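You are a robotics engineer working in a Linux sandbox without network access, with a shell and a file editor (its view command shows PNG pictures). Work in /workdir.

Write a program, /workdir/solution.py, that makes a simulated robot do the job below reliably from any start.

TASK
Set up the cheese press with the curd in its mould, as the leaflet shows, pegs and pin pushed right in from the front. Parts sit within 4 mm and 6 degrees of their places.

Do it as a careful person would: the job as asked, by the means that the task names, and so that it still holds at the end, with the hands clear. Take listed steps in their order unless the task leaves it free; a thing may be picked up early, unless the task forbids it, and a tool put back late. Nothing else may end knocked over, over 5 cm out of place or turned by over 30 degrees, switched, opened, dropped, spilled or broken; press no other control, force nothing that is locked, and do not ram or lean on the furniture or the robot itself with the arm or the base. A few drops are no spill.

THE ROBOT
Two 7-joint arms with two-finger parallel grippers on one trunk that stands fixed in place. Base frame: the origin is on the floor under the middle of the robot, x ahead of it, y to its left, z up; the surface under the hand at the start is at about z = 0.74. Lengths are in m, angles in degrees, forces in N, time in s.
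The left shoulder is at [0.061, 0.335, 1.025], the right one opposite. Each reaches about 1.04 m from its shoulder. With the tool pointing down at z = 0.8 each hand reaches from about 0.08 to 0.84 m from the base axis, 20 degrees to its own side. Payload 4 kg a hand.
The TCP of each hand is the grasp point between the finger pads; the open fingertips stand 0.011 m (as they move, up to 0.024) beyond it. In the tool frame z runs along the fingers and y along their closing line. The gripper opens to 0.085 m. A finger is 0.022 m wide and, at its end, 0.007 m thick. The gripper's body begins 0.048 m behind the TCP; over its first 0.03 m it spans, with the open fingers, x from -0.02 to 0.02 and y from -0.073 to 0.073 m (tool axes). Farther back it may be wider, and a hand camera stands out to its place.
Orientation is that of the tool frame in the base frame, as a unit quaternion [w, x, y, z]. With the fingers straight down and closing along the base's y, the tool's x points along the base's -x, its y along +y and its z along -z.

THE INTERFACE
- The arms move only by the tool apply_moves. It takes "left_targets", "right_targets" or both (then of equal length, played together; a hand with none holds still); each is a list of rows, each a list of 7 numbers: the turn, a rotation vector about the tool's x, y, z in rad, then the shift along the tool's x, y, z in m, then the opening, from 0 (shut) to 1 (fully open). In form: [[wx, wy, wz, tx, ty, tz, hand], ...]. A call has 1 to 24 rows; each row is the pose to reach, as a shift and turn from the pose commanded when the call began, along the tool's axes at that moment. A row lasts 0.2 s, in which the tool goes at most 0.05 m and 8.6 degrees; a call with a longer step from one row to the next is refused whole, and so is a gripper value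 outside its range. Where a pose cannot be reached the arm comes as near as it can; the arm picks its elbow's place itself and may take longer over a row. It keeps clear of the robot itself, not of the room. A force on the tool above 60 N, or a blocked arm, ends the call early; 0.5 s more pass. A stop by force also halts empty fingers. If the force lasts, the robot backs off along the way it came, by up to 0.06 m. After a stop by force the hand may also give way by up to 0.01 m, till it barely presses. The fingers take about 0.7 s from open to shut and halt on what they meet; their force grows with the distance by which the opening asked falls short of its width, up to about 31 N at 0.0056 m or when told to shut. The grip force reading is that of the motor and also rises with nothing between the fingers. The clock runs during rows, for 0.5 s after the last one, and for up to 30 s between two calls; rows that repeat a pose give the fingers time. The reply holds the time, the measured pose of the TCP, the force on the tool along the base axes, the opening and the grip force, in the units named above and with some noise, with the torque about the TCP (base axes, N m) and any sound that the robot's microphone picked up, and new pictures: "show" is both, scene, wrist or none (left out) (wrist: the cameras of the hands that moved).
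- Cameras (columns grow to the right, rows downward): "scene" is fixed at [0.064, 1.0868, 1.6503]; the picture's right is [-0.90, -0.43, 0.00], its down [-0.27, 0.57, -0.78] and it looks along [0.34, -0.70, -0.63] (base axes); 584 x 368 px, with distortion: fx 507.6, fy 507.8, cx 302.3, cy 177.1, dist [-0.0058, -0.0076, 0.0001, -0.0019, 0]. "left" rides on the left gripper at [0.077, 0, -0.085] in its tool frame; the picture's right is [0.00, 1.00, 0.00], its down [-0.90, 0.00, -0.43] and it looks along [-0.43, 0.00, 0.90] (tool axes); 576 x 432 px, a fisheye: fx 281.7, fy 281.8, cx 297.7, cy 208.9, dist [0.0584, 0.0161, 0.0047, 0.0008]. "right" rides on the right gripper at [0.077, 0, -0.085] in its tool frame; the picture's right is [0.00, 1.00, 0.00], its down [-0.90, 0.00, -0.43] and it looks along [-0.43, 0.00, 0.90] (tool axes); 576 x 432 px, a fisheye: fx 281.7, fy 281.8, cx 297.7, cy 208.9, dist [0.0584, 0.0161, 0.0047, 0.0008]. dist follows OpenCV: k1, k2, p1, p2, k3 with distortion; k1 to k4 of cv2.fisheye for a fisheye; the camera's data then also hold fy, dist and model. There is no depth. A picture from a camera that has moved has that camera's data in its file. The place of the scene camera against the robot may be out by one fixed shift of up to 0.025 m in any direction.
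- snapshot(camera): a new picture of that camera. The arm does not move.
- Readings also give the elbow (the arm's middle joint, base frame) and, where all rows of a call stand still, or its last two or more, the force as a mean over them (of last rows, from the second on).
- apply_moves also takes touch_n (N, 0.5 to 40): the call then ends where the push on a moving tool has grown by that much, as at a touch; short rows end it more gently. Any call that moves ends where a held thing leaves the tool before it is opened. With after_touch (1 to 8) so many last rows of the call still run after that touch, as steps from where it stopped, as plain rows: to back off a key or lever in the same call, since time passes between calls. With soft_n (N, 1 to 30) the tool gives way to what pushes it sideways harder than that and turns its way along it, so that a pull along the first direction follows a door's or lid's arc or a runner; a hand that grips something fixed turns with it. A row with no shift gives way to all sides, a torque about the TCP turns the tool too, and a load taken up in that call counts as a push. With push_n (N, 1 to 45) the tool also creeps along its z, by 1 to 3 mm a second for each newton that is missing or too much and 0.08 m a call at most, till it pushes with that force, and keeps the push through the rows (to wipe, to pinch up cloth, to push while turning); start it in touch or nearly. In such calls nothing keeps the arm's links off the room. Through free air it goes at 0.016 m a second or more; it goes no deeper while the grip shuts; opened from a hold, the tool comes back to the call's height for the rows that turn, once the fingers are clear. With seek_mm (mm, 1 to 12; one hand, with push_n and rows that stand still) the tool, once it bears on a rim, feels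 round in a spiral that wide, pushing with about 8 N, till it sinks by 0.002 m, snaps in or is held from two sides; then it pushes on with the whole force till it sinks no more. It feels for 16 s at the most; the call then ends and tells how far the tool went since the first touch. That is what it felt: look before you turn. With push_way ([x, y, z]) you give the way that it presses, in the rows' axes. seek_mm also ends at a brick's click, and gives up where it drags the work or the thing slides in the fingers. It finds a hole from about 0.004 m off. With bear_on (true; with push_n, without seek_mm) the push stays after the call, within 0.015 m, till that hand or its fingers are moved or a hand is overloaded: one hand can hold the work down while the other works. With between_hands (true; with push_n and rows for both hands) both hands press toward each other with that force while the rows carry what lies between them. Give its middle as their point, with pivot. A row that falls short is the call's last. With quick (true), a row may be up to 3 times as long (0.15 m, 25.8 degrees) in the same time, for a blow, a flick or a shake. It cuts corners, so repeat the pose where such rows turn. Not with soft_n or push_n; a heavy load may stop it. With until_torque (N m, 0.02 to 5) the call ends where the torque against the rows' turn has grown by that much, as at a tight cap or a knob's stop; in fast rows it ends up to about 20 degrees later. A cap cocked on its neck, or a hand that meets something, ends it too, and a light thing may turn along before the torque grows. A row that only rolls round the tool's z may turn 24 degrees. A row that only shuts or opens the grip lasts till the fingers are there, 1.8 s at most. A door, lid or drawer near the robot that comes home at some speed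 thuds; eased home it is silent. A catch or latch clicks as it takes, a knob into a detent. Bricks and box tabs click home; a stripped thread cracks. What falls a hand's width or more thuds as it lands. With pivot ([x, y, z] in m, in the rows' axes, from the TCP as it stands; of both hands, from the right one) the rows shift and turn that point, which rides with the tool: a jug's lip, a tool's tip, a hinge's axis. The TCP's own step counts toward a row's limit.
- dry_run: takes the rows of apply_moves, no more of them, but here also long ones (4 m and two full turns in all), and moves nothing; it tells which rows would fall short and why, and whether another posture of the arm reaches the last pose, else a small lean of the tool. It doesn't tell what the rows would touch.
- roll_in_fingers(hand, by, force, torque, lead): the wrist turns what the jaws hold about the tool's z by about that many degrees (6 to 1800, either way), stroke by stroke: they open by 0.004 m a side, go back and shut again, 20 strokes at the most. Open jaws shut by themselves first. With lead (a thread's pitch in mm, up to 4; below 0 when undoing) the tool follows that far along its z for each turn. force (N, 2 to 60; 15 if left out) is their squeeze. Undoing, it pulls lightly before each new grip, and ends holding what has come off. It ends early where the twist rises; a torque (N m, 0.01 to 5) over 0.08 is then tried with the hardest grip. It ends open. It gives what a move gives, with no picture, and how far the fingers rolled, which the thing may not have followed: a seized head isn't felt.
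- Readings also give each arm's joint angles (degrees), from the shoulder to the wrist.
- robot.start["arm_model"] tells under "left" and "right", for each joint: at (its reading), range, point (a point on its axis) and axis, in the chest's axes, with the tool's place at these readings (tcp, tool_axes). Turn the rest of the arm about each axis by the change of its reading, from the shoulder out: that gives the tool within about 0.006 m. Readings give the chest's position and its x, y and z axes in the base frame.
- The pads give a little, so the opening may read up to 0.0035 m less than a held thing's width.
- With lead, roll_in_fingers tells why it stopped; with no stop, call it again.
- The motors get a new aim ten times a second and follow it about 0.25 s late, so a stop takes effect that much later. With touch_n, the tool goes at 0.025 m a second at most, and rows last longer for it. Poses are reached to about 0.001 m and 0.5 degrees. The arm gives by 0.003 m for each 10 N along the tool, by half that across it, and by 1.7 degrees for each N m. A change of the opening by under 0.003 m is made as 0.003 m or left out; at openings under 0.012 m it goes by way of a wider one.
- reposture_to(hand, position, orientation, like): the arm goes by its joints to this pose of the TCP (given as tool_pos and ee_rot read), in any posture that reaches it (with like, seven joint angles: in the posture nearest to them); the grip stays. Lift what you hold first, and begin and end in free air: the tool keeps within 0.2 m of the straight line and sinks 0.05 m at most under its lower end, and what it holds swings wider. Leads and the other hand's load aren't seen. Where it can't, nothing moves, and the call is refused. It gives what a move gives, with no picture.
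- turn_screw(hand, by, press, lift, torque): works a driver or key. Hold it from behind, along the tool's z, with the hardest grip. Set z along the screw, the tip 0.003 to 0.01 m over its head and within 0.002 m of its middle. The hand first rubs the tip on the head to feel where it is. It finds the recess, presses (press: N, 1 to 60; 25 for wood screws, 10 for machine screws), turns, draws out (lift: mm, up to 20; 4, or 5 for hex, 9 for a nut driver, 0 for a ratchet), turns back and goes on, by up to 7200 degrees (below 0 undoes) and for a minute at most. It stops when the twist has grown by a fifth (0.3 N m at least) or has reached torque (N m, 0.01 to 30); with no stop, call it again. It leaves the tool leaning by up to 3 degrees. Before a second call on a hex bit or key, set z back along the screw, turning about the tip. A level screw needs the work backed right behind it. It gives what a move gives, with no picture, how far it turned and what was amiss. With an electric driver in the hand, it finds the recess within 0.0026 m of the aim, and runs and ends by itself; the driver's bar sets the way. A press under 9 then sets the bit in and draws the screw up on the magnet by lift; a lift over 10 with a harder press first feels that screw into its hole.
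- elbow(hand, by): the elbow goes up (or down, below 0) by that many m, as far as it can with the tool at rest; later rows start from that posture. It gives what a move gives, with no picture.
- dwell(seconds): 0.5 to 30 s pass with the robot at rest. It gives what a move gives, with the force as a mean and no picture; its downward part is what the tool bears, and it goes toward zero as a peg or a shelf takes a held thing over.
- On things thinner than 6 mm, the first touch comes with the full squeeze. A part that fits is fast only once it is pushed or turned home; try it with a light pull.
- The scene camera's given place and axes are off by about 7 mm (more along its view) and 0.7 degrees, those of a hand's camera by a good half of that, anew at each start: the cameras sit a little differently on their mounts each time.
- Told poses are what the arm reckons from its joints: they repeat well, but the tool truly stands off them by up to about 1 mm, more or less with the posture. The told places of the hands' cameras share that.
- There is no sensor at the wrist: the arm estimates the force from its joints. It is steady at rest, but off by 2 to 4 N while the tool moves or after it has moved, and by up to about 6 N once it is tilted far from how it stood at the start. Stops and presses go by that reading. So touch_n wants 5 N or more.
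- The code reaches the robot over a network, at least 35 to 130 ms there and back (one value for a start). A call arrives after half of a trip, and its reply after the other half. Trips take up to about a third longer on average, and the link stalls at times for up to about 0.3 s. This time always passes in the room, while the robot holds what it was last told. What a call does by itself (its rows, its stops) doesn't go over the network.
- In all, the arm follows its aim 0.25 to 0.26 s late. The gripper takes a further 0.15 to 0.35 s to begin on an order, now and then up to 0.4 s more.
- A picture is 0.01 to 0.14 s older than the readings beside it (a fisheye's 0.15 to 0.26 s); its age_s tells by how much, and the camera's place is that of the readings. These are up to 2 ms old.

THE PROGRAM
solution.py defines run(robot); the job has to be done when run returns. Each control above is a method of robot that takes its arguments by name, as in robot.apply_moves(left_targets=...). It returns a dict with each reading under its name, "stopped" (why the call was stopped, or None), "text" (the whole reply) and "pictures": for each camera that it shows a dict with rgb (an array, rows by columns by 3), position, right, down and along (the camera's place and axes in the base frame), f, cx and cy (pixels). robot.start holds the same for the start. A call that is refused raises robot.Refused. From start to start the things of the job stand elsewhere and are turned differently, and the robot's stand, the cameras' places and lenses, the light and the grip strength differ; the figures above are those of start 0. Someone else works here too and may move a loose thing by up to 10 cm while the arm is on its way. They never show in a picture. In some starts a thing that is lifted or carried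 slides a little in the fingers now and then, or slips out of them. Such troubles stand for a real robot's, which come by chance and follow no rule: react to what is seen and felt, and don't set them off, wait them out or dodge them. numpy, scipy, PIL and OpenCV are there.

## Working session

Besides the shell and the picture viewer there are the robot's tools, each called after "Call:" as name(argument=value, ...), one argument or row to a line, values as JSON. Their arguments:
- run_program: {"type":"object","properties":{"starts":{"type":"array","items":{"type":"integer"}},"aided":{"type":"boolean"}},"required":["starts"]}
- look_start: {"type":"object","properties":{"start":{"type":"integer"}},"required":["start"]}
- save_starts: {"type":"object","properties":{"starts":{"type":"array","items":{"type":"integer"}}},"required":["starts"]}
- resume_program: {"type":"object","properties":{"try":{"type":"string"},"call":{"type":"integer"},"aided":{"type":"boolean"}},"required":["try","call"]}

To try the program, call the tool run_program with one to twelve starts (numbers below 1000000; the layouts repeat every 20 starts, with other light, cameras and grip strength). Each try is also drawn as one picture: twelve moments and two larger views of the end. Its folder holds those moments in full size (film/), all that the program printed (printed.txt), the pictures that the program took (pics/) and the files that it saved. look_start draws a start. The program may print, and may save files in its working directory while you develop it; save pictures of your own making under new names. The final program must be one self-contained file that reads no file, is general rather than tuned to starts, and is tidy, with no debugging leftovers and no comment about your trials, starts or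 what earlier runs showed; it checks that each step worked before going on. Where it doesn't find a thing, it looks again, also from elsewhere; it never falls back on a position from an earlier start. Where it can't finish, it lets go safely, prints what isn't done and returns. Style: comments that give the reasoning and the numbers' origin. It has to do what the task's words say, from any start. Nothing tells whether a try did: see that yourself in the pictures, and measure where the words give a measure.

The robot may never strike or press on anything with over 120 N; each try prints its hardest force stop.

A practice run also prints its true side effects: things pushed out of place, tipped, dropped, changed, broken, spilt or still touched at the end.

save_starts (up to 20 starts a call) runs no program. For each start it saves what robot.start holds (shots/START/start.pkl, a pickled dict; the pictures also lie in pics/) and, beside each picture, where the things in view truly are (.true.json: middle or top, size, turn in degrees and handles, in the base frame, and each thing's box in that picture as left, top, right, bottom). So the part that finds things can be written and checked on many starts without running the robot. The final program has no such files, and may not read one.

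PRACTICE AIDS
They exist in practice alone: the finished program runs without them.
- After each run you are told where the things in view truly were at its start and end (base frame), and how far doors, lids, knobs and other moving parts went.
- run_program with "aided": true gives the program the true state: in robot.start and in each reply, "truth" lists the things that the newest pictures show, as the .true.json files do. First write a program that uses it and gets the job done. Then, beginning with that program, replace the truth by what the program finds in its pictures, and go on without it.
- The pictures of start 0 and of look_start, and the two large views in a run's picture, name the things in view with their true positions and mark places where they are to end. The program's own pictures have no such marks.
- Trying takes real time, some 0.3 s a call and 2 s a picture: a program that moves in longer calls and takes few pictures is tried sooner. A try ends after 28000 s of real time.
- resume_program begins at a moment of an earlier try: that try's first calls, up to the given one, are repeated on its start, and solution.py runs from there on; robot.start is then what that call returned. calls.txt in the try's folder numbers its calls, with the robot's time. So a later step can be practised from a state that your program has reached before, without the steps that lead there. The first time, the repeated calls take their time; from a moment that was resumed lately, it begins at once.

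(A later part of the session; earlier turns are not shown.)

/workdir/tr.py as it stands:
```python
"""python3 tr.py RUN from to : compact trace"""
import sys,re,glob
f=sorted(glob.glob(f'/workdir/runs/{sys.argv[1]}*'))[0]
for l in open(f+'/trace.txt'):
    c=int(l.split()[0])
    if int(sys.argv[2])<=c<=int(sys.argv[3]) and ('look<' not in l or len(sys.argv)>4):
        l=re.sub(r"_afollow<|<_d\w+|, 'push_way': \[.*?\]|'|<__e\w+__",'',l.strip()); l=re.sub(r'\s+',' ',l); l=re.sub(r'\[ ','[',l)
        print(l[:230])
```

Call:
run_program(
  starts=[175,190,171],
)

```text
start 175: the program ran to its end; ended at 1093 s after 606 calls; force stops 0; side effects: none; picture: runs/063_start175/film.png
truly, at the start (base frame, m): cheese press frame middle [0.439, 0.007, 0.858], turned -89.0 degrees; whey cup middle [0.316, 0.254, 0.755], turned -35.0 degrees; drip pan middle [0.306, 0.496, 0.748], turned -155.0 degrees; cheese mould middle [0.542, 0.373, 0.765], turned -1.0 degrees; mould liner middle [0.74, 0.103, 0.769], turned -45.0 degrees; curd round middle [0.445, 0.501, 0.757], turned 157.0 degrees; mould follower middle [0.526, -0.215, 0.757], turned 37.0 degrees; guide bar middle [0.296, -0.39, 0.748], turned 113.0 degrees; locking peg middle [0.423, -0.203, 0.747], turned -83.0 degrees; locking peg middle [0.42, -0.249, 0.747], turned -95.0 degrees; plunger middle [0.545, -0.352, 0.781], turned -66.0 degrees; press lever middle [0.264, 0.021, 0.772], turned -96.0 degrees; pivot pin middle [0.431, -0.348, 0.747], turned -106.0 degrees; large press weight middle [0.338, -0.222, 0.748], turned 105.0 degrees; small press weight middle [0.607, -0.233, 0.747], turned 25.0 degrees; curd saucer middle [0.42, 0.255, 0.744], turned -90.0 degrees
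truly, at the end (base frame, m): cheese press frame middle [0.439, 0.007, 0.858], turned -89.0 degrees; whey cup middle [0.379, 0.062, 0.775], turned -34.0 degrees; drip pan middle [0.457, 0.062, 0.802], turned -89.0 degrees; cheese mould middle [0.47, 0.063, 0.823], turned -104.0 degrees; mould liner middle [0.471, 0.064, 0.831], turned 1.0 degrees; mould follower middle [0.473, 0.065, 0.857], turned 68.0 degrees; guide bar middle [0.471, 0.063, 0.908], turned 91.0 degrees; locking peg middle [0.463, -0.013, 0.92], turned -89.0 degrees; locking peg middle [0.461, 0.137, 0.92], turned -89.0 degrees; plunger middle [0.472, 0.063, 0.91], turned -11.0 degrees; press lever middle [0.472, -0.003, 0.981], turned -89.0 degrees; pivot pin middle [0.465, 0.137, 0.962], turned -89.0 degrees; large press weight middle [0.474, -0.134, 0.977], turned 60.0 degrees; small press weight middle [0.473, -0.133, 0.992], turned 26.0 degrees
in-NOT:62.9 in-NOT:62.4 in-NOT:59.0 in-NOT:62.6 in-NOT:57.4 the guide bar doesn't go in. The press is set up. 
[end call 606 1504s]

start 190: the program ran to its end; ended at 1271 s after 670 calls; force stops 0; side effects: none; picture: runs/063_start190/film.png
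truly, at the start (base frame, m): cheese press frame middle [0.602, 0.17, 0.858], turned 172.0 degrees; whey cup middle [0.315, 0.303, 0.755], turned -98.0 degrees; drip pan middle [0.434, 0.515, 0.748], turned 70.0 degrees; cheese mould middle [0.579, 0.536, 0.765], turned 1.0 degrees; mould liner middle [0.627, 0.406, 0.769], turned -92.0 degrees; curd round middle [0.454, 0.362, 0.761], turned -102.0 degrees; mould follower middle [0.371, -0.392, 0.757], turned -141.0 degrees; guide bar middle [0.359, -0.177, 0.748], turned -56.0 degrees; locking peg middle [0.57, -0.137, 0.747], turned -91.0 degrees; locking peg middle [0.526, -0.196, 0.747], turned -72.0 degrees; plunger middle [0.596, -0.231, 0.781], turned -89.0 degrees; press lever middle [0.331, 0.091, 0.772], turned -96.0 degrees; pivot pin middle [0.492, -0.277, 0.747], turned -82.0 degrees; large press weight middle [0.491, -0.058, 0.748], turned -147.0 degrees; small press weight middle [0.556, -0.403, 0.747], turned 150.0 degrees; leaflet middle [0.755, -0.248, 0.873], turned -81.0 degrees
truly, at the end (base frame, m): cheese press frame middle [0.602, 0.171, 0.858], turned 172.0 degrees; whey cup middle [0.665, 0.222, 0.775], turned -76.0 degrees; drip pan middle [0.654, 0.145, 0.802], turned 172.0 degrees; cheese mould middle [0.652, 0.13, 0.823], turned -142.0 degrees; mould liner middle [0.652, 0.131, 0.831], turned -108.0 degrees; mould follower middle [0.654, 0.131, 0.857], turned -149.0 degrees; guide bar middle [0.651, 0.13, 0.908], turned -8.0 degrees; locking peg middle [0.579, 0.15, 0.92], turned 172.0 degrees; locking peg middle [0.728, 0.129, 0.92], turned 172.0 degrees; plunger middle [0.652, 0.13, 0.91], turned 109.0 degrees; press lever middle [0.587, 0.14, 0.981], turned 172.0 degrees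; pivot pin middle [0.727, 0.125, 0.963], turned 172.0 degrees; large press weight middle [0.458, 0.159, 0.977], turned -108.0 degrees; small press weight middle [0.458, 0.159, 0.992], turned -113.0 degrees; curd saucer middle [0.454, 0.362, 0.744], turned -102.0 degrees
the plunger slipped. found[ 296.5 -182.1  751.7]tilt84 SHORT time_s: 897.0
left_tool_pos: [0.7363, 0.2171, 0.9835]
left_ee_rot: [0.206, 0.735, 0.625, -0.166]
left_force: [0.1, -1.6, 1.5]
left_torque: [0.23, -0.05, 0.0]
left_grip_width: 0.014
left_grasp_force: 42.0
left_joint angles: [-0.7, 58.6, 13.5, 30.6, -42.0, 94.4, -74.8]
left_elbow: [0.42, 0.3399, 1.243]
right_tool_pos: [0.5369, 0.2223, 0.9733]
right_ee_rot: [0.021, 0.951, -0.063, 0.303]
right_force: [2.5, -1.4, -2.6]
ri ... [69.7, 54.0, 21.0, 46.0, 16.5, 67.8, -71.0] [553.4 249.7 816. ] the large weight slipped. found[490.9 -57.6 747.8]tilt0 the large weight isn't between the fingers. found[468.4   7.5 747.7]tilt0 the small weight slipped. found[ 546.2 -396.3  746.7]tilt0 The press is set up. 
[end call 670 1648s]

start 171: the program ran to its end; ended at 1244 s after 688 calls; force stops 0; side effects: none; picture: runs/063_start171/film.png
truly, at the start (base frame, m): 
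truly, at the end (base frame, m): cheese press frame middle [0.511, 0.113, 0.858], turned -94.0 degrees; whey cup middle [0.455, 0.172, 0.775], turned -80.0 degrees; drip pan middle [0.533, 0.167, 0.802], turned -94.0 degrees; cheese mould middle [0.548, 0.167, 0.823], turned 52.0 degrees; mould liner middle [0.548, 0.168, 0.831], turned -134.0 degrees; mould follower middle [0.546, 0.169, 0.857], turned 13.0 degrees; guide bar middle [0.547, 0.166, 0.908], turned -94.0 degrees; locking peg middle [0.533, 0.092, 0.92], turned -94.0 degrees; locking peg middle [0.543, 0.241, 0.92], turned -94.0 degrees; plunger middle [0.547, 0.166, 0.91], turned -103.0 degrees; press lever middle [0.544, 0.102, 0.981], turned -93.0 degrees; pivot pin middle [0.546, 0.241, 0.963], turned -93.0 degrees; large press weight middle [0.538, -0.029, 0.977], turned -176.0 degrees; small press weight middle [0.537, -0.028, 0.992], turned 169.0 degrees; curd saucer middle [0.528, 0.351, 0.744], turned -83.0 degrees
the liner isn't between the fingers. found[756.8 178.6 768.8]tilt0 the follower isn't where it was put. found[546.  168.4 855.9]tilt0 in-NOT:4.8 in-NOT:4.3 CENTRE@L148 6.5 > 4.2 CENTRE@L150 4.2 > 3.0 CENTRE@L152 3.0 > 2.1 The press is set up. 
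[end call 688 1658s]
```

```bash
cd /workdir; for r in 063_start175 063_start171 063_start190; do echo == $r; cut -c1-900 runs/$r/story.txt; done
```

```text
== 063_start175

[whey cup c30 L8] r0 in:-0.0 seen(-0.4 -1.0 0.1 0 -0.1 0)0.72/0.54 
[drip pan c55 L15] l4 L18SLID(0.4 -0.1 1.0 -0.2 -0.1 -0.2)0.56 in:-1.0 seen(-0.6 0.5 -0.2 0 0 -0.2)0.55/0.30 l1 in:-0.1 seen(0.6 1.0 0.6 -0.4 -0.7 0.2)0.67/0.38 seen(0.2 0.6 0.6 -0.3 -0.4 0.1)0.65/0.41 
[mould c108 L30] l0 in:0.0 seen(-0.7 -0.3 0.1 -0.4 0.3 0)0.73/0.17 
[liner c131 L37] l1 in:3.3 seen(0 0.5 -0.4 0 0.2 0)0.62/0.86 
[curd c155 L44] l0 in:48.0 seen(0 0 0 0 0 0)0.26/0.26 
[follower c180 L51] r0 in:-0.7 seen(-0.9 0.5 -1.0 -0.3 0.1 0)0.71/0.97 
[guide bar c205 L58] r2 L63hold(0 0 0.1 0 0.4 0.1)0.25 in-NOT:62.9 L64SLID(-0.1 0 0.3 0 -8.2 -0.1)0.72 L66hold(-0.1 0 -0.1 0 -0.4 0.3)0.39 in-NOT:62.4 L67hold(-0.2 0 -0.1 -0.1 -0.3 -0.1)0.36 L68hold(-0.2 0 -0.1 0.1 -0.2 0.3)0.43 in-NOT:59.0 L69hold(-0.2 0 -0.1 0 -0.3 -0.1)0.37 L70hold(-0.1 0 -0.2 0 -0.2 -0.1)0.37 in-NOT:62.6 L71hold(-0.2 0 -0.1 0 -0.2 0)0.33 L72hold(-0.2 -0.1 -0.1 -0.1 -0.3 0.1)0.39 in-NOT:57.4 Trying again: the guide bar doesn't go in.
L73hold(-0.2 0 -0.2 -0.1 -0.3 0.1)0.37 L74hold(0 0 -0.2 0 -0.3 0.1)0.33 in:0.0 seen(-0.5 0 -0.4 0 0 0)0.85/0.51 r0 in:0.6 seen-NOT(0.3 -0.1 0.5 0 0 -0.1)0.81/0.00 seen(0.3 0.6 0.3 0.9 0 -0.3)0.59/0.76 
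[left peg c296 L86] l2 hold[ 89.3 -39.2]1deg F[ 2.7 -2.1 46. ] push:-1.4 frame(-0.2 0.1 -0.4 0 0 -0.1) seen(1.9 -0.1 -0.5 0 -0.1 0)0.69/0.78 
[right peg c348 L94] l1 hold[142.4 -36.2]20deg F[ 4.4 -2.1 46.1] push:-0.8 frame(0.1 -0.1 0 0 0 -0.1) seen(-0.3 0 0.5 0 0.1 0)0.63/0.94 
[plunger c405 L102] l0 in:-0.2 seen(0 -2.0 0.1 1.4 0 -0.1)0.67/0.69 l10 in:-0.8 seen(-0.2 0.3 -0.9 -0.1 -0.1 0)0.56/0.65 
[lever c451 L115] r0 in:0.8 seen(-0.1 0.3 0.1 0.2 0.3 -0.2)0.73/0.53 
[pivot pin c476 L122] l2 hold[ 45.6 -55.9]37deg F[ 6.  -3.4 45.1] push:-1.2 frame(-0.1 0.2 -0.2 0 0 -0.1) seen(3.1 -0.1 -0.7 0 -5.0 -1.1)0.69/0.66 seen(-0.1 0.2 -1.1 0 -0.1 0.3)0.60/0.63 
[large weight c557 L134] l2 in:0.5 seen(0.7 0.4 0.1 -0.1 -0.1 0)0.72/0.41 
[small weight c580 L141] r0 L144SLID(-0.1 0 -1.6 -0.1 0.2 0)0.60 in:1.7 seen(0.2 -0.7 0 0 -0.2 0)0.61/0.59 The press is set up.

[end call 606 1504s]
== 063_start171

[whey cup c30 L8] l0 L10hold(-0.3 0 0 0 0.2 0)0.39 in:-0.3 seen(-0.1 -0.5 -0.2 0 0.2 0)0.69/0.54 
[drip pan c52 L15] l4 L17hold(0.1 -0.2 -0.3 -0.5 0.2 -0.2)0.40 in:-0.3 seen(0 -3.8 -0.5 0 0 0.1)0.60/0.40 l1 L26hold(-0.4 0.1 -0.2 0.6 0.3 -0.1)0.45 in:0.3 seen(0 1.5 0.7 0.1 -0.2 0)0.64/0.41 seen(-0.3 0.8 0 0.1 0 0)0.62/0.47 
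[mould c102 L30] l0 in:-0.0 seen(0.2 -0.4 -0.2 -0.3 0.1 0)0.68/0.13 
[liner c125 L37] l0 Trying again: the liner isn't between the fingers.
SEARCH@L39 found[756.8 178.6 768.8]tilt0 l2 in:3.1 seen(-0.5 -0.1 -0.2 -0.5 -0.5 0)0.72/0.92 
[curd c168 L50] l0 L52SLID(-0.2 0 4.7 0 0.1 0)0.33 Trying again: the left arm was stopped on its way: stopped in row 22 (left hand): the held thing left the tool; the commanded pose is now the measured one.
L53hold(0.1 0.1 0.1 0.1 -0.1 0)0.15 L54hold(0.2 0 0.1 -0.1 -0.1 0)0.17 L55SLID(-0.1 -0.1 -1.2 -0.1 0 0)0.41 in:0.6 seen(1.2 -0.5 -0.2 0 0 0)0.65/0.74 l0 L59hold(-0.2 -0.1 -0.1 -0.1 0 0)0.44 in:48.2 seen(0 0 0 0 0 0)0.11/0.01 
[follower c221 L64] r2 L69hold(0.1 -0.2 -0.1 -0.3 0.1 -0.1)0.45 in:0.1 seen(3.0 -2.8 4.3 -3.9 -6.7 0.1)0.52/0.89 seen(-2.1 -1.4 2.5 2.6 2.0 0)0.51/0.91 l1 L75hold(0 -0.1 0 -0.1 0 0)0.21 L76hold(0 -0.2 0.1 -0.3 0 0.1)0.22 L77hold(0 -0.1 0 -0.1 0 0)0.21 L78hold(0 -0.3 0 -0.5 0 0.1)0.29 in:-0.6 seen(-2.0 0.1 2.9 -1.2 2.5 0)0.53/0.87 seen-NOT(-0.3 0.1 0.4 0 0.1 0)0.31/0.85 Trying again: the follower isn't where it was put.
SEARCH@L82 seen(0.4 0.7 -0.2 0.3 0.3 0)0.47/0.85 seen(0.5 0.8 -0.3 0.6 0.3 0)0.45/0.85 found[546.  168.4 855.9]tilt0 
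[guide bar c296 L86] l0 in:-0.2 seen-NOT(-0.5 0.1 -0.1 0.1 0.2 -0.3)0.74/0.00 seen(-0.6 0 0.1 0.2 0.3 -0.3)0.61/0.80 
[left peg c325 L95] l2 L98hold(-0.2 0 -0.1 0 0.1 -0.1)0.45 L99hold(-0.2 0 -0.1 0 0.1 -0.1)0.40 hold[ 90.3 -40.7]2deg F[-0.7 -1.2 44. ] push:-0.6 frame(0.1 0.1 -0.1 0 0 -0.1) seen(1.4 -0.1 -0.3 0 0.1 0)0.65/0.74 
[right peg c378 L103] l1 L105hold(-0.1 0 -0.1 0 0.1 0.1)0.44 hold[143.3 -40.3]21deg F[-1.  -1.7 43.9] push:-1.4 frame(0.3 -0.5 -0.1 0 0 0) seen(0.6 -0.5 0.1 0 0 -0.2)0.62/0.82 
[plunger c428 L111] r0 L113hold(-0.1 -0.1 0 0.1 0 0.1)0.38 L114hold(-0.1 -0.2 0 0.1 -0.1 0.1)0.34 L115hold(0 -0.2 0 0.1 -0.1 0.2)0.36 in:0.2 seen(0.1 2.4 0.5 -3.8 0 0.4)0.68/0.69 r10 L122hold(0 0 0 0 0 0)0.00 in:-0.8 seen(0 -0.3 -0.4 -0.2 -0.2 0)0.54/0.80 
[lever c477 L124] l0 L127hold(0.1 0.1 0 0.4 0 0)0.44 L128hold(0.2 0.1 -0.2 0.3 -0.1 0)0.44 in-NOT:4.8 L130hold(0.1 -0.1 -0.3 0 -0.1 0)0.43 L131hold(0.1 -0.1 -0.3 0 -0.1 0.1)0.45 in-NOT:4.3 in:4.1 seen(-1.4 1.0 0.4 3.7 -0.5 0)0.73/0.85 
[pivot pin c515 L135] l2 L139hold(0 0 0 0 0 0)0.44 hold[ 45.5 -54.2]37deg F[ 2.8 -1.1 43.9] push-NOT:27.7 frame(0.2 0.4 -0.7 0 0 -0.1) hold[ 45.4 -54.3]37deg F[ 2.8 -1.1 43.9] push:-1.1 frame(0.1 0.1 0.2 0 0 -0.1) seen(2.3 1.0 -1.3 0 -2.7 2.7)0.65/0.59 seen(-0.1 0.1 -0.6 0 0.3 -0.4)0.57/0.63 CENTRE@L148 6.5 > 4.2 CENTRE@L150 4.2 > 3.0 CENTRE@L152 3.0 > 2.1 
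[large weight c631 L154] r0 L156hold(-0.5 -0.1 -0.3 0 0.1 0)0.40 in:1.2 seen(-0.3 -1.0 0.5 0 -0.1 0)0.72/0.50 
[small weight c656 L161] r0 in:4.3 seen(0.4 0.2 4.5 1.4 -3.4 0)0.62/0.78 seen(0.9 -0.9 0.5 0.1 0.1 0)0.64/0.89 The press is set up.

[end call 688 1658s]
== 063_start190

[whey cup c30 L8] l1 in:-0.6 seen(-0.5 0.2 -0.5 0 0.2 0)0.73/0.71 
[drip pan c52 L15] l1 L18SLID(-0.4 0.3 10.7 0.8 0.3 -0.1)0.49 in:-0.9 seen(0.8 0.4 0.2 -0.1 -0.3 0.1)0.67/0.20 seen(0.9 0.4 0.2 -0.5 -0.7 0.2)0.71/0.39 
[mould c84 L25] l0 in:0.4 seen(0.4 -0.6 -0.2 -0.5 0.2 0)0.70/0.16 
[liner c107 L32] l0 in:3.3 seen(-0.1 -0.1 -0.3 0.1 0.3 0)0.67/0.82 
[curd c130 L39] l0 in:47.9 seen(0 0 0 0 0 0)0.50/0.02 
[follower c154 L46] l3 in:-0.8 seen(-0.3 0.5 0.1 0.3 0 0)0.78/0.96 
[guide bar c178 L53] l0 L56SLID(-0.4 0 3.5 0.1 0.1 0)0.62 in:0.5 seen-NOT(0.2 0 0.1 0 0.1 0.1)0.77/0.00 seen(0.3 0.2 -0.5 0 0 0)0.76/0.73 
[left peg c207 L62] l2 L66hold(-0.1 0 0 0 0 0)0.38 hold[ 96.5 -33.9]21deg F[ -4.7 -15.7  44.9] push:0.1 frame(-0.2 -0.5 0 0 0 -0.1) seen(1.6 0.1 -0.6 0 0.1 0)0.69/0.78 
[right peg c273 L70] l2 L73hold(0 0 0 0 0 0)0.44 hold[142.7 -35.6]21deg F[ -4.2 -15.3  45.6] push:0.1 frame(0 0.2 0 0 0 0) seen(0.8 0.2 -0.4 0 0.1 -0.1)0.66/0.82 
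[plunger c336 L78] r0 in:0.2 seen(0.1 -1.0 0 0.9 0 -0.1)0.68/0.66 l8 Trying again: the left arm was stopped on its way: stopped in row 8 (left hand): the held thing left the tool; the commanded pose is now the measured one.
L87hold(0.1 0.1 0 0 0 0)0.02 Trying again: the plunger has slipped out of the fingers.
SEARCH@L88 found[ 296.5 -182.1  751.7]tilt84 l10 in:-0.6 seen(-0.1 -0.3 -0.6 0.1 -0.2 0)0.62/0.71 
[lever c418 L99] l0 in:0.3 seen(0.3 0.3 -0.1 -0.2 0.6 -0.1)0.67/0.39 
[pivot pin c440 L106] l2 SHORT time_s: 897.0
left_tool_pos: [0.7363, 0.2171, 0.9835]
left_ee_rot: [0.206, 0.735, 0.625, -0.166]
left_force: [0.1, -1.6, 1.5]
left_torque: [0.23, -0.05, 0.0]
left_grip_width: 0.014
left_grasp_force: 42.0
left_joint angles: [-0.7, 58.6, 13.5, 30.6, -42.0, 94.4, -74.8]
left_elbow: [0.42, 0.3399, 1.243]
right_tool_pos: [0.5369, 0.2223, 0.9733]
right_ee_rot: [0.021, 0.951, -0.063, 0.303]
right_force: [2.5, -1.4, -2.6]
ri ... [69.7, 54.0, 21.0, 46.0, 16.5, 67.8, -71.0] [553.4 249.7 816. ]
hold[ 97.4 -66.6]21deg F[ -4.4 -16.1  35.7] push:0.8 frame(-0.2 -0.6 0.3 0 0 -0.1) seen(-3.8 0.4 -0.2 0 0 0)0.65/0.81 seen(-0.4 0.3 -1.2 0 -0.2 0)0.60/0.83 
[large weight c531 L116] l0 L118hold(0 0 0 0 0 0)0.06 Trying again: the large weight has slipped out of the fingers.
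SEARCH@L119 found[490.9 -57.6 747.8]tilt0 l0 Trying again: the large weight isn't between the fingers.
SEARCH@L125 found[468.4   7.5 747.7]tilt0 l0 in:-0.1 seen(-0.2 -0.7 -0.5 0.2 0.2 0)0.70/0.52 
[small weight c609 L136] r2 L138hold(-0.1 0 -0.1 0 0 0)0.09 Trying again: the small weight has slipped out of the fingers.
SEARCH@L139 found[ 546.2 -396.3  746.7]tilt0 r2 L146SLID(0.3 0 1.2 0 -0.1 0)0.62 in:1.0 seen(-0.7 -0.4 -0.3 -1.0 5.6 0)0.74/0.95 seen(0.2 -0.1 -0.1 0.1 0.1 0)0.65/0.90 The press is set up.

[end call 670 1648s]
```

```bash
cd /workdir; export OMP_NUM_THREADS=1 OPENBLAS_NUM_THREADS=1 PYTHONPATH=$PYTHONPATH:/workdir:/workdir/tmp; cat lg.py; python3 lg.py 063_start175 | sed -n 55,80p; python3 tr.py 063_start175 205 245 | cut -c1-230
```

```text
"""python3 lg.py RUN [idx ...] [-s scale] [-b] : list looks or draw overlays (after state; -b before) to tmp/a.png"""
from off import *
from prog import *
ALL={k.name:k for k in [FRAME,SAUCER,LEAFLET]+STEPS}
def folder(r): return sorted(glob.glob(f'/workdir/runs/{r}*'))[0] if not str(r).startswith('/') else r
def load_log(r):
    D=pickle.load(open(folder(r)+'/log.pkl','rb'))
    for p in list(D['start']['pictures'].values())+[e['pic'] for e in D['log']]: p['rgb']=cv2.imdecode(p['rgb'],1)
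    return D
def restore(f,s):
    f.things={ALL[n]:Body(ALL[n].shape,T.copy(),None,ALL[n]) for n,(T,p) in s['things'].items()}
    hands={a.side:a.hand for a in f.arms}
    for n,(T,p) in s['things'].items(): f.things[ALL[n]].parent=hands.get(p) or (f.things[ALL[p]] if p else None)
    for a in f.arms:
        d=s['arms'][a.side]; a.mount.T,a.hand.T,a.aim,a.opening,a.width=d['mount'],d['hand'],d['aim'],d['opening'],d['width']
        a.hold=d.get('hold')
        a.held=d['held'] and f.things[ALL[d['held']]]
        if d['held']=='curd': a.held.shape=curd_shape(a.width)
        if d['grasp']: a.grasp=Grasp.__new__(Grasp); a.grasp.__dict__.update(d['grasp'])
def fitter(D): return Fitter(types.SimpleNamespace(start=D['start']))
def view_of(f,e):
    a=f.arms[e['side']=='right']; keep=a.hand.T,a.width; a.read(e['reply']); v=View(e['pic'],a); a.hand.T,a.width=keep; return v
def at_look(D,i,when='before'):
    f=fitter(D); e=D['log'][i]; restore(f,e[when]); return f,f.arms[e['side']=='right'],view_of(f,e)
if __name__=='__main__':
    args=sys.argv[1:]; scale=1; when='after'; crop=None; raw=False
    if '-s' in args: k=args.index('-s'); scale=float(args[k+1]); del args[k:k+2]
    if '-c' in args: k=args.index('-c'); crop=list(map(int,args[k+1].split(','))); del args[k:k+2]
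    if '-b' in args: args.remove('-b'); when='before'
    if '-r' in args: args.remove('-r'); raw=True
    D=load_log(args[0])
    if len(args)==1:
        last=None
        for i,e in enumerate(D['log']):
            if e['step']!=last: print(f"\n{e['step']}:",end=' '); last=e['step']
            print(f"{i}{e['side'][0]}@{e['call']}:{e['who'].split('<')[0]}",end=' ')
        print()
    else:
        ims=[]
        for i in map(int,args[1:]):
            f,a,v=at_look(D,i,when); bs=f.bodies()
            im=overlay(v,[] if raw else bs,bs,scale,[(0,0,255) if b is a.held else (0,255,0) for b in bs])
            if crop: im=im[int(crop[1]*scale):int(crop[3]*scale),int(crop[0]*scale):int(crop[2]*scale)].copy()
            cv2.putText(im,f"{i} {D['log'][i]['who'].split('<')[0]}",(4,14),0,0.5,(255,255,0),1); ims.append(im)
        grid(ims,max(1,min(len(ims),int(1800/ims[0].shape[1]))),'/workdir/tmp/a.png')
def residuals(v,bodies,others,scale=2,gain=6,reach=3):
    im=(np.clip(cv2.resize(v.rgb[:,:,::-1],None,fx=scale,fy=scale,interpolation=cv2.INTER_CUBIC)/255.,0,1)**0.7*255).astype(np.uint8)
    for b in bodies:
        _,uv,n=v.edges_of(b,others)
        if not len(uv): continue
        off,con=v.search(uv,n,reach)
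        for p,d,o,c in zip(uv,n,off,con):
            q=(p+0.5)*scale-0.5; col=(0,255,0) if c>6 else (0,200,255) if c>3 else (255,0,0)
            cv2.circle(im,tuple(np.round(q).astype(int)),1,col,-1)
            if c>3: cv2.line(im,tuple(np.round(q).astype(int)),tuple(np.round(q+d*o*scale*gain).astype(int)),(0,0,255),1)
    return im
206 t=396 r set_fingers<make_ready<gripping 2 [0. 0. 0.] pos [473.8 64. 920.4] F [1.5, -1.3, -1.6] w 50.4 g 0.1
208 t=401 r travel<hover<gripping 22 [-388.7 306.4 9.8] pos [298.9 -399.3 917.2] F [-0.3, 0.3, 1.2] w 50.4 g 0.0
209 t=403 r travel<hover<gripping 3 [32.4 0. 99.9] pos [299.2 -399.3 812.1] F [1.4, 0.1, 0.7] w 50.4 g 0.1
211 t=405 r move<gripping 1 [-0.1 -0.5 -0.6] pos [299.7 -398.6 813. ] F [1.1, -0.6, 0.0] w 50.4 g 0.1
212 t=408 r move<gripping 12 [13.9 0. 42.8] {touch_n: 7.0} pos [299.6 -398.8 767.2] F [0.8, 0.1, 2.0] w 50.4 g 0.0
214 t=410 r move<gripping 1 [0.2 0.3 -0.3] pos [299.7 -398.7 767.4] F [0.9, 0.3, 2.0] w 50.4 g 0.1
215 t=412 r set_fingers<grip<gripping 2 [0. 0. 0.] pos [299.6 -398.5 767.5] F [0.9, 0.2, 1.5] w 33.9 g 26.2
216 t=414 r move<withdraw<gripping 8 [-13.9 0. -42.8] pos [299.9 -399.6 813. ] F [0.8, -0.3, -0.6] w 33.9 g 27.0
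219 t=420 r travel<bring<put 22 [-399.5 -337. -89.3] pos [470.3 57.3 1023.6] F [-1.2, -1.7, -1.8] w 33.9 g 26.8
220 t=421 r travel<bring<put 1 [0. 0. 0.] pos [470.2 56.9 1023.9] F [-1.0, -1.5, -1.7] w 33.9 g 26.3
222 t=423 r move<line_up<slide_in 1 [5.4 -3.2 11.7] pos [473.4 55.3 1010.5] F [-0.4, -1.0, -0.2] w 33.9 g 26.7
224 t=426 r move<line_up<slide_in 1 [-0.4 -0.2 -0.1] pos [473.6 55.4 1010.7] F [0.4, -1.7, -0.6] w 33.9 g 26.4
225 t=429 r move<slide_in 22 [13.7 0.1 41.3] {touch_n: 7.0} pos [473.7 55. 990.2] F [0.7, -1.9, 2.8] w 33.9 g 26.6 stopped in row 14 (right hand): the force on the tool changed by as much as was asked; the commanded pose now lies 
227 t=432 r move<withdraw<line_up 4 [-6.8 -0. -19.9] pos [474.2 56. 1011.2] F [0.6, -1.0, -1.3] w 33.9 g 26.3
228 t=433 r move<line_up<slide_in 1 [-0.6 0.1 0.2] pos [473.4 56.5 1010.9] F [0.6, -0.8, -0.5] w 33.9 g 26.6
230 t=435 r move<line_up<slide_in 2 [-1.1 0.5 -0.9] pos [473.2 57.5 1011.8] F [1.1, -1.2, -0.4] w 33.9 g 26.8
232 t=438 r move<line_up<slide_in 1 [-0.7 -0.3 0.3] pos [473.6 58.3 1012. ] F [1.6, -1.6, 0.1] w 33.9 g 26.6
233 t=441 r move<slide_in 22 [7.7 -0. 42.8] {touch_n: 7.0} pos [472.7 57.5 989.6] F [0.3, -2.1, 2.3] w 33.9 g 26.8 stopped in row 15 (right hand): the force on the tool changed by as much as was asked; the commanded pose now lies 
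235 t=444 r move<withdraw<line_up 4 [-3.9 0.2 -21.3] pos [473.1 57.7 1011.5] F [0.6, -1.7, -1.7] w 33.9 g 26.4
236 t=445 r move<line_up<slide_in 1 [0.3 0. -0.1] pos [473.2 57.8 1011.3] F [0.9, -1.6, -1.3] w 33.9 g 26.4
238 t=447 r move<line_up<slide_in 1 [1.7 0.2 -0.7] pos [473.3 55.2 1011.8] F [0.6, -1.3, -0.6] w 33.9 g 26.5
239 t=451 r move<slide_in 22 [7.5 -0. 42.8] {touch_n: 7.0} pos [472.6 56.5 986.9] F [0.5, -0.7, 2.4] w 33.9 g 26.8 stopped in row 15 (right hand): the force on the tool changed by as much as was asked; the commanded pose now lies 
241 t=454 r move<withdraw<line_up 5 [-4.3 0.1 -24.6] pos [473.2 55.7 1011.9] F [-1.1, -0.8, -0.7] w 33.9 g 27.0
242 t=455 r move<line_up<slide_in 1 [-0.9 -0.3 0.2] pos [473.5 57.1 1011.4] F [-0.6, -1.4, 0.1] w 33.9 g 26.2
244 t=457 r move<line_up<slide_in 1 [-0.2 -1. 0.4] pos [474.4 57.2 1011.4] F [-1.2, -1.0, 0.5] w 33.9 g 26.5
245 t=460 r move<slide_in 22 [7.5 -0. 42.8] {touch_n: 7.0} pos [473.7 57.7 990.3] F [-0.8, -0.8, 2.3] w 33.9 g 26.7 stopped in row 14 (right hand): the force on the tool changed by as much as was asked; the commanded pose now lies
```

```bash
cd /workdir; cat src/b_parts.py
```

```text
# ---------------------------------------------------------------- the hand

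DOWN = turn("y", 180)                          # fingers straight down, camera toward the robot
MOUNT = shift(0.077, 0, -0.085) @ turn("y", -25.5) @ turn("z", 90)    # the camera in the tool frame
OPEN = 85.0                                    # mm
PAD = 11.0                                     # half a finger's width, mm


def tip_reach(width):
    """How far the fingertips stand beyond the TCP (mm): they swing on links of 57.5 mm."""
    return 10.8 + np.sqrt(57.5 ** 2 - (37 - (OPEN - width) / 2) ** 2) - 44


def link(start, end, half_width, half_thickness):
    """A bar of the finger linkage between two points (y, z) of the tool frame."""
    dy, dz = np.subtract(end, start)
    T = shift(0, *np.array(start) * MM) @ turn("x", np.degrees(np.arctan2(dz, dy)))
    return Box((-half_width, half_width), (-3, np.hypot(dy, dz) + 3), (-half_thickness, half_thickness), T=T)


@lru_cache(maxsize=None)
def hand_shapes(width, grown=0.0):
    """The fingertips and the rest of the hand at an opening (mm), as measured in pictures of
    one hand taken by the other. A `grown` hand is the one that its own camera sees."""
    y, tip, g = width / 2, tip_reach(width), grown
    knuckle = np.interp(width, (0, OPEN), (55, 62)), np.interp(width, (0, OPEN), (-62, -88))
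    tips, rest = [], [Box((-19 - g, 19 + g), (-20, 20), (-100, -47 + g)),         # palm
                      Box((-19, 19), (-40, 40), (-100, -65))]
    if not grown:
        rest += [Lathe([(0, -360), (52, -360), (52, -260), (39, -150), (38, -97), (0, -97)]),    # wrist
                 Box((-55, -30), (-19, 19), (-121, -80)),                         # cable housing
                 Box((35, 81), (-47, 47), (-160, -134)),                          # the arm's sensor head
                 Box((38, 99), (-16, 16), (-122, -80))]                           # camera and bracket
    for s in (-1, 1):
        tips += [Box((-PAD - g, PAD + g), (s * (y - g / 2), s * (y + 7 + g)), (tip - 38, tip + g)),
                 Box((-8 - g, 8 + g), (s * (y + 6), s * (y + 11.5 + g)), (tip - 38, tip - 7 + g))]
        rest += [Box((-14 - g, 14 + g), (s * (y + 2 - g), s * (y + 32 + g)), (tip - 52, tip - 37 + g)),
                 link((s * (y + 25), tip - 46), (s * knuckle[0], knuckle[1]), 14 + g, 7 + g),
                 link((s * knuckle[0], knuckle[1]), (s * 30, -84), 14, 7),
                 link((s * (y + 8), tip - 45), (s * 13, -76), 19.5 + g, 6.5 + g)]
    return Shape(tips), Shape(rest)


# The open finger pads: a target for the camera that is fixed in the tool frame.
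PADS = Shape([Box((-10.9, 10.9), (s * 42.57, s * 49.15), (-26.3, 10.9)) for s in (-1, 1)])


class Grasp:
    """The hand's pose in a part's frame (or in `base`), closing along its y.

    The point (x, z) lies on the pads' middle line, `depth` from their tips (all in mm). With
    `lean` the wrist moves toward -x; the camera is on the -x side, or with `flip` on the +x side."""

    def __init__(self, width, x, z, lean=0, flip=False, depth=0, base=np.eye(4), cost=0.0):
        self.T = base @ at(x, 0, z) @ turn("y", -lean) @ turn("z", 180 * flip) @ DOWN @ at(z=depth - tip_reach(width))
        self.width, self.opening, self.cost = width, min(width + 16, OPEN), cost


def top_grasp(width, x, z, lean=0, flip=False, base=np.eye(4), cost=0.0):
    """A grasp from above, with the fingertips' lowest corners at the height z."""
    return Grasp(width, x, z + PAD * abs(np.sin(np.radians(lean))), lean, flip, 0, base, cost + abs(lean) / 25)


def round_grasps(width, z):
    """Across an upright round part. A leaning pad is moved on, so that its low corner stays near the part."""
    return [top_grasp(width, 5 if lean else 0, z, lean, flip)
            for lean, flip in ((0, False), (18, False), (18, True), (35, True))]


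def slanted_grasps(width, z, depth, leans=(45, 135), x=0, hiding=0):
    """Grasps that serve both while a part stands and while it lies, to turn it from one to the other."""
    return [Grasp(width, x, z, lean, flip, depth, cost=2.5 + hiding * flip) for lean in leans for flip in (False, True)]


def makeshift(grasps):
    """Grasps that only serve to get a dropped part out of an awkward spot. The fingers open less for them."""
    for grasp in grasps:
        grasp.opening, grasp.cost = min(grasp.width + 8, OPEN), grasp.cost + 14
    return grasps


# ---------------------------------------------------------------- the press and its parts
# All sizes are in mm and were measured by fitting these shapes to close-up pictures.
# In the frame's axes x runs to the right (seen from the front), y to the back and z up
# from the table, with the origin under the middle of the base.

MID_X, MID_Y = -55.05, 32.65                   # the middle of the platform
POSTS = MID_X - 75, MID_X + 75                 # the tall post and the short one
BASE_Z, PLATFORM_Z, SHOULDER_Z, PEG_Z, PIN_Z = 18.8, 52.6, 159.5, 179.7, 221.9
SPIKE_X = 270.0                                # from the lever's pivot to the spike for the weights


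def frame_shape():
    solids = [Box((-164.8, 164.8), (-97.35, 97.35), (0, BASE_Z), True, 1.6),
              Box((MID_X - 57.7, MID_X + 57.7), (MID_Y - 58, MID_Y + 58), (BASE_Z, PLATFORM_Z), False, 0.5),
              Lathe([(28.75, BASE_Z, 0), (28.75, 24.7), (23.4, 24.7), (23.4, BASE_Z, 0)], (MID_X, -59.1, 0))]
    marks, cleat = [], ((PLATFORM_Z, 58.1), False, 0.75)
    for s, x, top, holes in ((-1, POSTS[0], 236, (PEG_Z, PIN_Z)), (1, POSTS[1], 208.7, (PEG_Z,))):
        # A post, its tenon, and the flat of the tenon's chamfered top.
        for half_x, half_y, z, bevel in ((13.15, 17, (BASE_Z, SHOULDER_Z), 2.4), (7, 7, (SHOULDER_Z, top - 4.4), 0.3),
                                         (4.1, 4.1, (top - 0.5, top), 0)):
            solids.append(Box((x - half_x, x + half_x), (MID_Y - half_y, MID_Y + half_y), z, False, bevel))
        solids.append(Box((MID_X + s * 50.35, MID_X + s * 57.2), (MID_Y - 30.15, MID_Y + 30.15), *cleat))
        for t in (-1, 1):
            solids.append(Box((MID_X + s * 20.5, MID_X + s * 44.55), (MID_Y + t * 50.35, MID_Y + t * 57.2), *cleat))
            marks += [round_hole(3.4, (x, MID_Y + t * 7, z), "y") for z in holes]
    return Shape(solids, marks)


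def pot_shape(foot, rim, bore, height, floor, floor_z):
    return Shape([Lathe([(0, 0), (foot, 0), (rim, height), (bore, height), (floor, floor_z), (0, floor_z)])])


def pan_shape():
    out, inner, wall = 48.8, 45.9, (3.2, 16)
    solids = [Box((-out, out), (-out, out), (0, 3.2)), Box((-out, out), (inner, out), wall, False)]
    for s in (-1, 1):
        solids += [Box((s * inner, s * out), (-out, out), wall, False),
                   Box((s * 6.8, s * out), (-out, -inner), wall, False),
                   Box((s * 6.8, s * 8.7), (-77.4, -out), (0, 8.8))]            # the spout's cheeks
        solids += [Lathe([(3, 3.2), (1.5, 9, 0), (0, 9)], (s * 29.2, t * 29.2, 0)) for t in (-1, 1)]
    return Shape(solids)


def curd_shape(width=53.2):
    """The curd is soft: the fingers flatten all of it to their opening."""
    return Shape([Lathe([(0, 0), (24, 0, 0), (26.6, 4.5), (26.6, 28, 0), (25.7, 32), (0, 33.5)], squash=width / 53.2)])


def peg_shape(head, half, bevel, radius, length):
    """Along x, with the origin where the shaft leaves the head."""
    return Shape([Box((-head, 0), (-half, half), (-half, half), True, bevel),
                  Lathe([(radius, 0, 0), (radius, length - 3.2, 0), (1.1, length), (0, length)], axis="x")])


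SPIKE = Shape([Lathe([(0, 19.3), (14.9, 19.3), (14.9, 22.2), (3.2, 22.2, 0), (3.2, 60, 0), (1.5, 63.3), (0, 63.3)],
                     (SPIKE_X, 0, 0))])


def lever_shape():
    """Along x, with the origin under the pivot."""
    solids = [Box((16.1, 292), (-7.55, 7.55), (0, 19.3), True, 0.3), *SPIKE.solids]
    solids += [Box((-12.9, 40), (s * 7.55, s * 13.6), (0, 19.3), True, 0.3) for s in (-1, 1)]
    return Shape(solids, [round_hole(3.5, (0, y, 10), "y") for y in (-13.6, -7.55, 7.55, 13.6)])


def weight_shape(radius, height):
    return Shape([Lathe([(4.1, 0, 0), (radius, 0), (radius, height), (4.1, height), (4.1, 0, 0)])])


class Kind:
    """What is known of a part beforehand.

    `seat` is its pose in the frame of the part it goes `on`; it gets there along `way` (in its
    own axes) from `travel` mm off. `alike` lists the turns that leave it the same, `rests` the ways
    in which it can lie on the table, the usual one first. At its seat the fingertips have to stay
    `rim` mm behind its origin. It is pushed up to `push` mm past its seat, to be sure that it is home.
    A part that fits tightly `binds` so many mm short of its seat, and has a `backing`: a face of the
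    press, so many mm on, to squeeze it against. In its seat a part has the `play` given (mm, degrees)."""

    def __init__(self, name, shape, colour, on=None, seat=None, travel=0, grasps=(), alike=np.eye(4)[None],
                 rests=(np.eye(4),), way=(0, 0, -1), rim=1.5, push=1.0, binds=0, backing=0, yaws=(0, 360),
                 play=(0.7, 0.7, 0.3, 0.2, 0.2, 0.5)):
        self.name, self.shape, self.colour, self.on, self.seat = name, shape, colour, on, seat
        self.travel, self.grasps, self.alike, self.way = travel, grasps, alike, np.array(way, float)
        self.rests = [shift(z=-carry(T, shape.corners)[:, 2].min()) @ T for T in rests]
        self.rim, self.push, self.binds, self.backing, self.yaws, self.play = rim, push, binds, backing, yaws, play
        self.round = alike is ROUND
        self.span = backing - shape.lo[0] / MM         # from the backing to the end of the head, once it is home

    def stands(self, T):
        """Whether a round part has its axis upright, so that its yaw means nothing."""
        return self.round and abs(T[2, 2]) > 0.99


def tipped(*angles):
    return [turn("y", a) for a in angles]


# Colours are ranges of lightness, redness, yellowness and contrast: see View.tints.
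ANY, NEUTRAL = (-9, 9), (-0.05, 0.08)
WOOD = (-0.8, 0.6), (0.11, 0.28), (0.16, 0.4), ANY
BRASS = ANY, (0.06, 0.4), (0.38, 9), ANY
YELLOW = ANY, (0.08, 0.4), (0.6, 9), ANY
CREAM = (-0.35, 9), (-0.02, 0.115), (0.14, 0.4), ANY
TAN = ANY, (0, 0.22), (0.14, 0.7), ANY         # cream in the liner's yellow light
BROWN = (-1.3, -0.25), (0.08, 0.4), (0.02, 0.32), ANY
BLUE = ANY, (-9, 0), (-9, -0.11), ANY
RED = ANY, (0.45, 9), ANY, ANY
GREEN = ANY, (-9, -0.08), (0.07, 9), ANY
BLACK = (-9, -0.45), NEUTRAL, NEUTRAL, ANY
WHITE = (0.1, 9), NEUTRAL, (-0.03, 0.11), (0.04, 9)    # unlike the wall, it has detail
STEEL = ANY, NEUTRAL, NEUTRAL, (0.06, 9)       # as grey as the table: only its edges show

ROUND = np.array([turn("z", a) for a in range(0, 360, 15)])
# A peg may be rolled by half of the 6 degrees allowed, which adds 15 mm to the arm's reach.
SQUARE = np.array([turn("x", a + roll) for a in range(0, 360, 90) for roll in (0, -3, 3)])
BOTH_WAYS = (False, True)

# The pads stay 2.5 mm behind the head's face, so that the head, not a finger, meets the wood.
PEG_GRASPS = [top_grasp(14, -2.5 - PAD * np.cos(np.radians(lean)), -5, lean, flip, cost=cost)
              for lean, flip, cost in ((0, False, 0.9), (15, False, 0), (30, False, 0),
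                                       (30, True, 0.8), (45, True, 0.8), (60, True, 0.8), (0, True, 5), (15, True, 3))]
PEG_GRASPS += slanted_grasps(14, 3, 0, [-45, -25], x=-10)
# By the shaft, or from end to end: the peg is 55.5 mm long and the pin 58.7.
PEG_GRASPS += makeshift([top_grasp(width, x, -4.5, 0, flip, base) for flip in BOTH_WAYS for width, x, base in (
    (6, 18, np.eye(4)), *((57, x, at(8.5) @ turn("z", 90)) for x in (-7, 0, 7)))] + slanted_grasps(6, 0, 7, [-90], 24))
PEG_SHAPE = peg_shape(19.7, 6.92, 1.4, 2.93, 35.8)

# A part that has been dropped may lie on its side, tipped by 90 degrees less its taper, or upside down.
FRAME = Kind("frame", frame_shape(), WOOD)
UPRIGHTS = Shape(FRAME.shape.solids[1:])       # the frame without its base
CUP = Kind("whey cup", pot_shape(21.8, 25.7, 22.7, 31, 19.5, 3.9), BLUE, "frame", at(MID_X, -59.1, 19.8), 14,
           round_grasps(51.5, 11) + slanted_grasps(50, 17, 8, [45]) + slanted_grasps(49, 12, 8, [135])
           + makeshift(slanted_grasps(49, 12, 8, (83, 180))), ROUND, tipped(0, 82.8, 180), rim=6.5)
# Too wide for the jaws, the pan is taken by its back wall, between the two cleats there.
PAN = Kind("drip pan", pan_shape(), STEEL, "frame", at(MID_X, MID_Y, 53.4), 13,
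           [top_grasp(3, 0, 5, lean, flip, at(y=47.4)) for lean in (0, -18, 18) for flip in BOTH_WAYS])
MOULD = Kind("mould", pot_shape(34.7, 37.7, 34.2, 50, 31.4, 5), WHITE, "drip pan", at(z=4), 20,
             round_grasps(75.5, 30) + slanted_grasps(74, 25, 8) + makeshift(slanted_grasps(73, 20, 8, (87, 180))),
             ROUND, tipped(0, 86.6, 180), rim=14)
# The fingers fit neither between liner and mould nor between curd and liner: they stop above the
# rim, and the part sinks the rest of the way.
LINER = Kind("liner", pot_shape(30.2, 33.9, 30.7, 58, 28.4, 3.5), YELLOW, "mould", at(z=4.3), 53,
             round_grasps(68, 44) + slanted_grasps(66, 29, 8) + makeshift(slanted_grasps(65, 24, 8, (86, 180))),
             ROUND, tipped(0, 86.4, 180), rim=47.7)
CURD = Kind("curd", curd_shape(), CREAM, "liner", at(z=4), 64,
            round_grasps(53, 9) + slanted_grasps(53, 19, 10, [45]) + makeshift(slanted_grasps(53, 17, 10, [90])),
            ROUND, tipped(0, 90), rim=57)
FOLLOWER = Kind("follower", Shape([Lathe([(0, 0), (27.85, 0), (27.85, 6.5), (13.2, 6.5, 0), (13.2, 33.1),
                                          (11.1, 33.1), (8.65, 28.7), (0, 28.7)])]), RED, "liner", at(z=38.2), 28,
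                round_grasps(26, 16) + slanted_grasps(26, 24, 3, [75]) + slanted_grasps(55.5, 3, 8, [150])
                + makeshift(slanted_grasps(55.5, 3, 8, (119, 180))),
                ROUND, tipped(0, 30, 118.8, 180), rim=12, push=0.5)    # let go at 30 degrees, it falls flat
BAR = Kind("guide bar", Shape([Box((-96.7, 96.7), (-16.95, 16.95), (-8, 8))],
                              [hole for z in (-8, 8) for hole in (round_hole(8.65, (0, 0, z)),
                                                                  square_hole(7.6, (-75, 0, z)),
                                                                  square_hole(7.6, (75, 0, z)))]), WOOD,
           "frame", at(MID_X, MID_Y, SHOULDER_Z + 8), 84,
           [top_grasp(34, 0, -5.5, lean) for lean in (0, -18, 18, -35)]
           + makeshift([top_grasp(34, x, -5.5) for x in (-60, 60)] + [top_grasp(16, 0, 9, base=turn("x", 90))]),
           np.array([turn("z", a) @ turn("x", b) for a in (0, 180) for b in (0, 180)]),
           [turn("x", a) for a in (0, 50, 90)], rim=-20)    # off its edge and let go at 50 degrees, it falls flat
# A peg is home when its head meets the guide bar's front.
PEGS = [Kind(name, PEG_SHAPE, BROWN, "frame", at(x, MID_Y - 17.2, PEG_Z) @ turn("z", 90), 34,
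             PEG_GRASPS, SQUARE, tipped(0, -90), way=(1, 0, 0), rim=-15, binds=22.8, backing=34.2)
        for name, x in zip(("left peg", "right peg"), POSTS)]
# It stands on its head. Taken by the shaft it is laid down, and then taken up by the head,
# preferably so that the head doesn't hide the shaft from the camera.
PLUNGER = Kind("plunger", Shape([Lathe([(0, 0), (6.6, 0), (8, 2.3, 0), (8, 69.4, 0), (14.95, 69.4), (14.95, 82),
                                        (0, 82)])]), WOOD, "guide bar", at(z=-38), 53,
               slanted_grasps(16, 45, 4, (125, 135, 145)) + slanted_grasps(30, 76, 7, (35, 45, 55), hiding=2.5)
               + makeshift(slanted_grasps(16, 20, 5, [90]) + slanted_grasps(16, 45, 5, [90])
                           + [top_grasp(12.6, 0, 10, 0, flip, at(z=75.7) @ turn("x", 90)) for flip in BOTH_WAYS]),
               ROUND, tipped(180, 84.2))
# Until it is pinned, the lever rests on the plunger and the short post, with its fork 2 mm high.
PINNED = at(POSTS[0], MID_Y, PIN_Z - 10) @ turn("y", 0.7)
BEAM = at(z=9.65)                              # the middle line of its beam
LEVER = Kind("lever", lever_shape(), WOOD, "frame", at(POSTS[0], MID_Y, PIN_Z - 8) @ turn("y", 1.9), 30,
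             [top_grasp(15, 110, 3, lean, flip, cost=1.5 * flip) for lean in (0, -18, 18) for flip in BOTH_WAYS]
             + [top_grasp(15, 110, 3, -35)]
             + makeshift([top_grasp(width, x, -4.5, 0, flip, BEAM @ turn("x", roll)) for flip in BOTH_WAYS
                          for width, roll in ((15, 0), (19.3, -90), (19.3, 90), (15, 180)) for x in (75, 130, 190)]),
             # It may lie on either side, or upside down on its spike. Let go at 125 degrees, it falls on its side.
             rests=[turn("x", a) for a in (0, -71, 71, -88, 88, -125, 125)] + [turn("y", -8.9) @ turn("x", 180)],
             rim=-20, push=0, play=(1.2, 0.25, 1, 0.3, 0.6, 0.5))
SPIKE_GRASPS = [Grasp(6.4, 0, 44, lean, flip, 7, at(SPIKE_X) @ turn("z", 90))
                for lean in (-60, -45, 45, 60) for flip in BOTH_WAYS]
# In the frame's axes, where the beam ought to be; far from the pivot, the hand's own error counts least.
CENTRING = [top_grasp(15, x, 3, lean, flip, PINNED, (200 - x) / 50)
            for x in (200, 140) for lean in (0, -18, 18) for flip in BOTH_WAYS]
PIN = Kind("pivot pin", peg_shape(20.3, 6.8, 1.0, 3.0, 38.4), BRASS, "lever", at(0, -13.9, 10) @ turn("z", 90), 46,
           PEG_GRASPS, SQUARE, tipped(0, -90), way=(1, 0, 0), rim=-15, binds=35.3, backing=27.5)
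# The weights are let go just above their seats, since a push there would tip the press.
LARGE = Kind("large weight", weight_shape(23.6, 15.5), BLACK, "lever", at(SPIKE_X, 0, 22.3), 48,
             round_grasps(47.5, 2.5) + makeshift(slanted_grasps(47.5, 8, 5, (45, 90))), ROUND, tipped(0, 90), push=-1)
SMALL = Kind("small weight", weight_shape(16.6, 13.5), BRASS, "lever", at(SPIKE_X, 0, 38.3), 32,
             round_grasps(33.5, 2.5) + makeshift(slanted_grasps(33.5, 7, 5, (45, 90))), ROUND, tipped(0, 90), push=-1)
STEPS = [CUP, PAN, MOULD, LINER, CURD, FOLLOWER, BAR, *PEGS, PLUNGER, LEVER, PIN, LARGE, SMALL]

# Things that are only in the way. The leaflet, an A3 sheet, faces the robot and leans back by 27 degrees.
SAUCER = Kind("saucer", Shape([Lathe([(0, 0), (30, 0, 0), (42.7, 8.5), (30, 4, 0), (0, 4)])]), GREEN, alike=ROUND)
LEAFLET = Kind("leaflet", Shape([Box((-210, 210), (0, 2), (0, 297), T=turn("x", -27))]), WHITE, yaws=(-130, -45))
```

```bash
cd /workdir; export OMP_NUM_THREADS=1 OPENBLAS_NUM_THREADS=1 PYTHONPATH=$PYTHONPATH:/workdir:/workdir/tmp; python3 lg.py 063_start175 | grep "guide bar"; python3 lg.py 063_start175 59 60 61 62 63 64 -s 1.04
```

```text
guide bar: 58r@210:hover 59r@213:gripping 60r@217:take 61r@221:sight 62r@223:sight 63r@226:sight 64r@229:sight 65r@231:sight 66r@234:sight 67r@237:sight 68r@240:sight 69r@243:sight 70r@246:sight 71r@249:sight 72r@252:sight 73r@254:set_down 74r@258:sight 75r@261:sight 76r@264:confirm 77r@267:hover 78r@270:gripping 79r@274:take 80r@278:sight 81r@280:sight 82r@284:sight 83r@287:confirm 84l@293:look_at 85l@296:look_at 
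```

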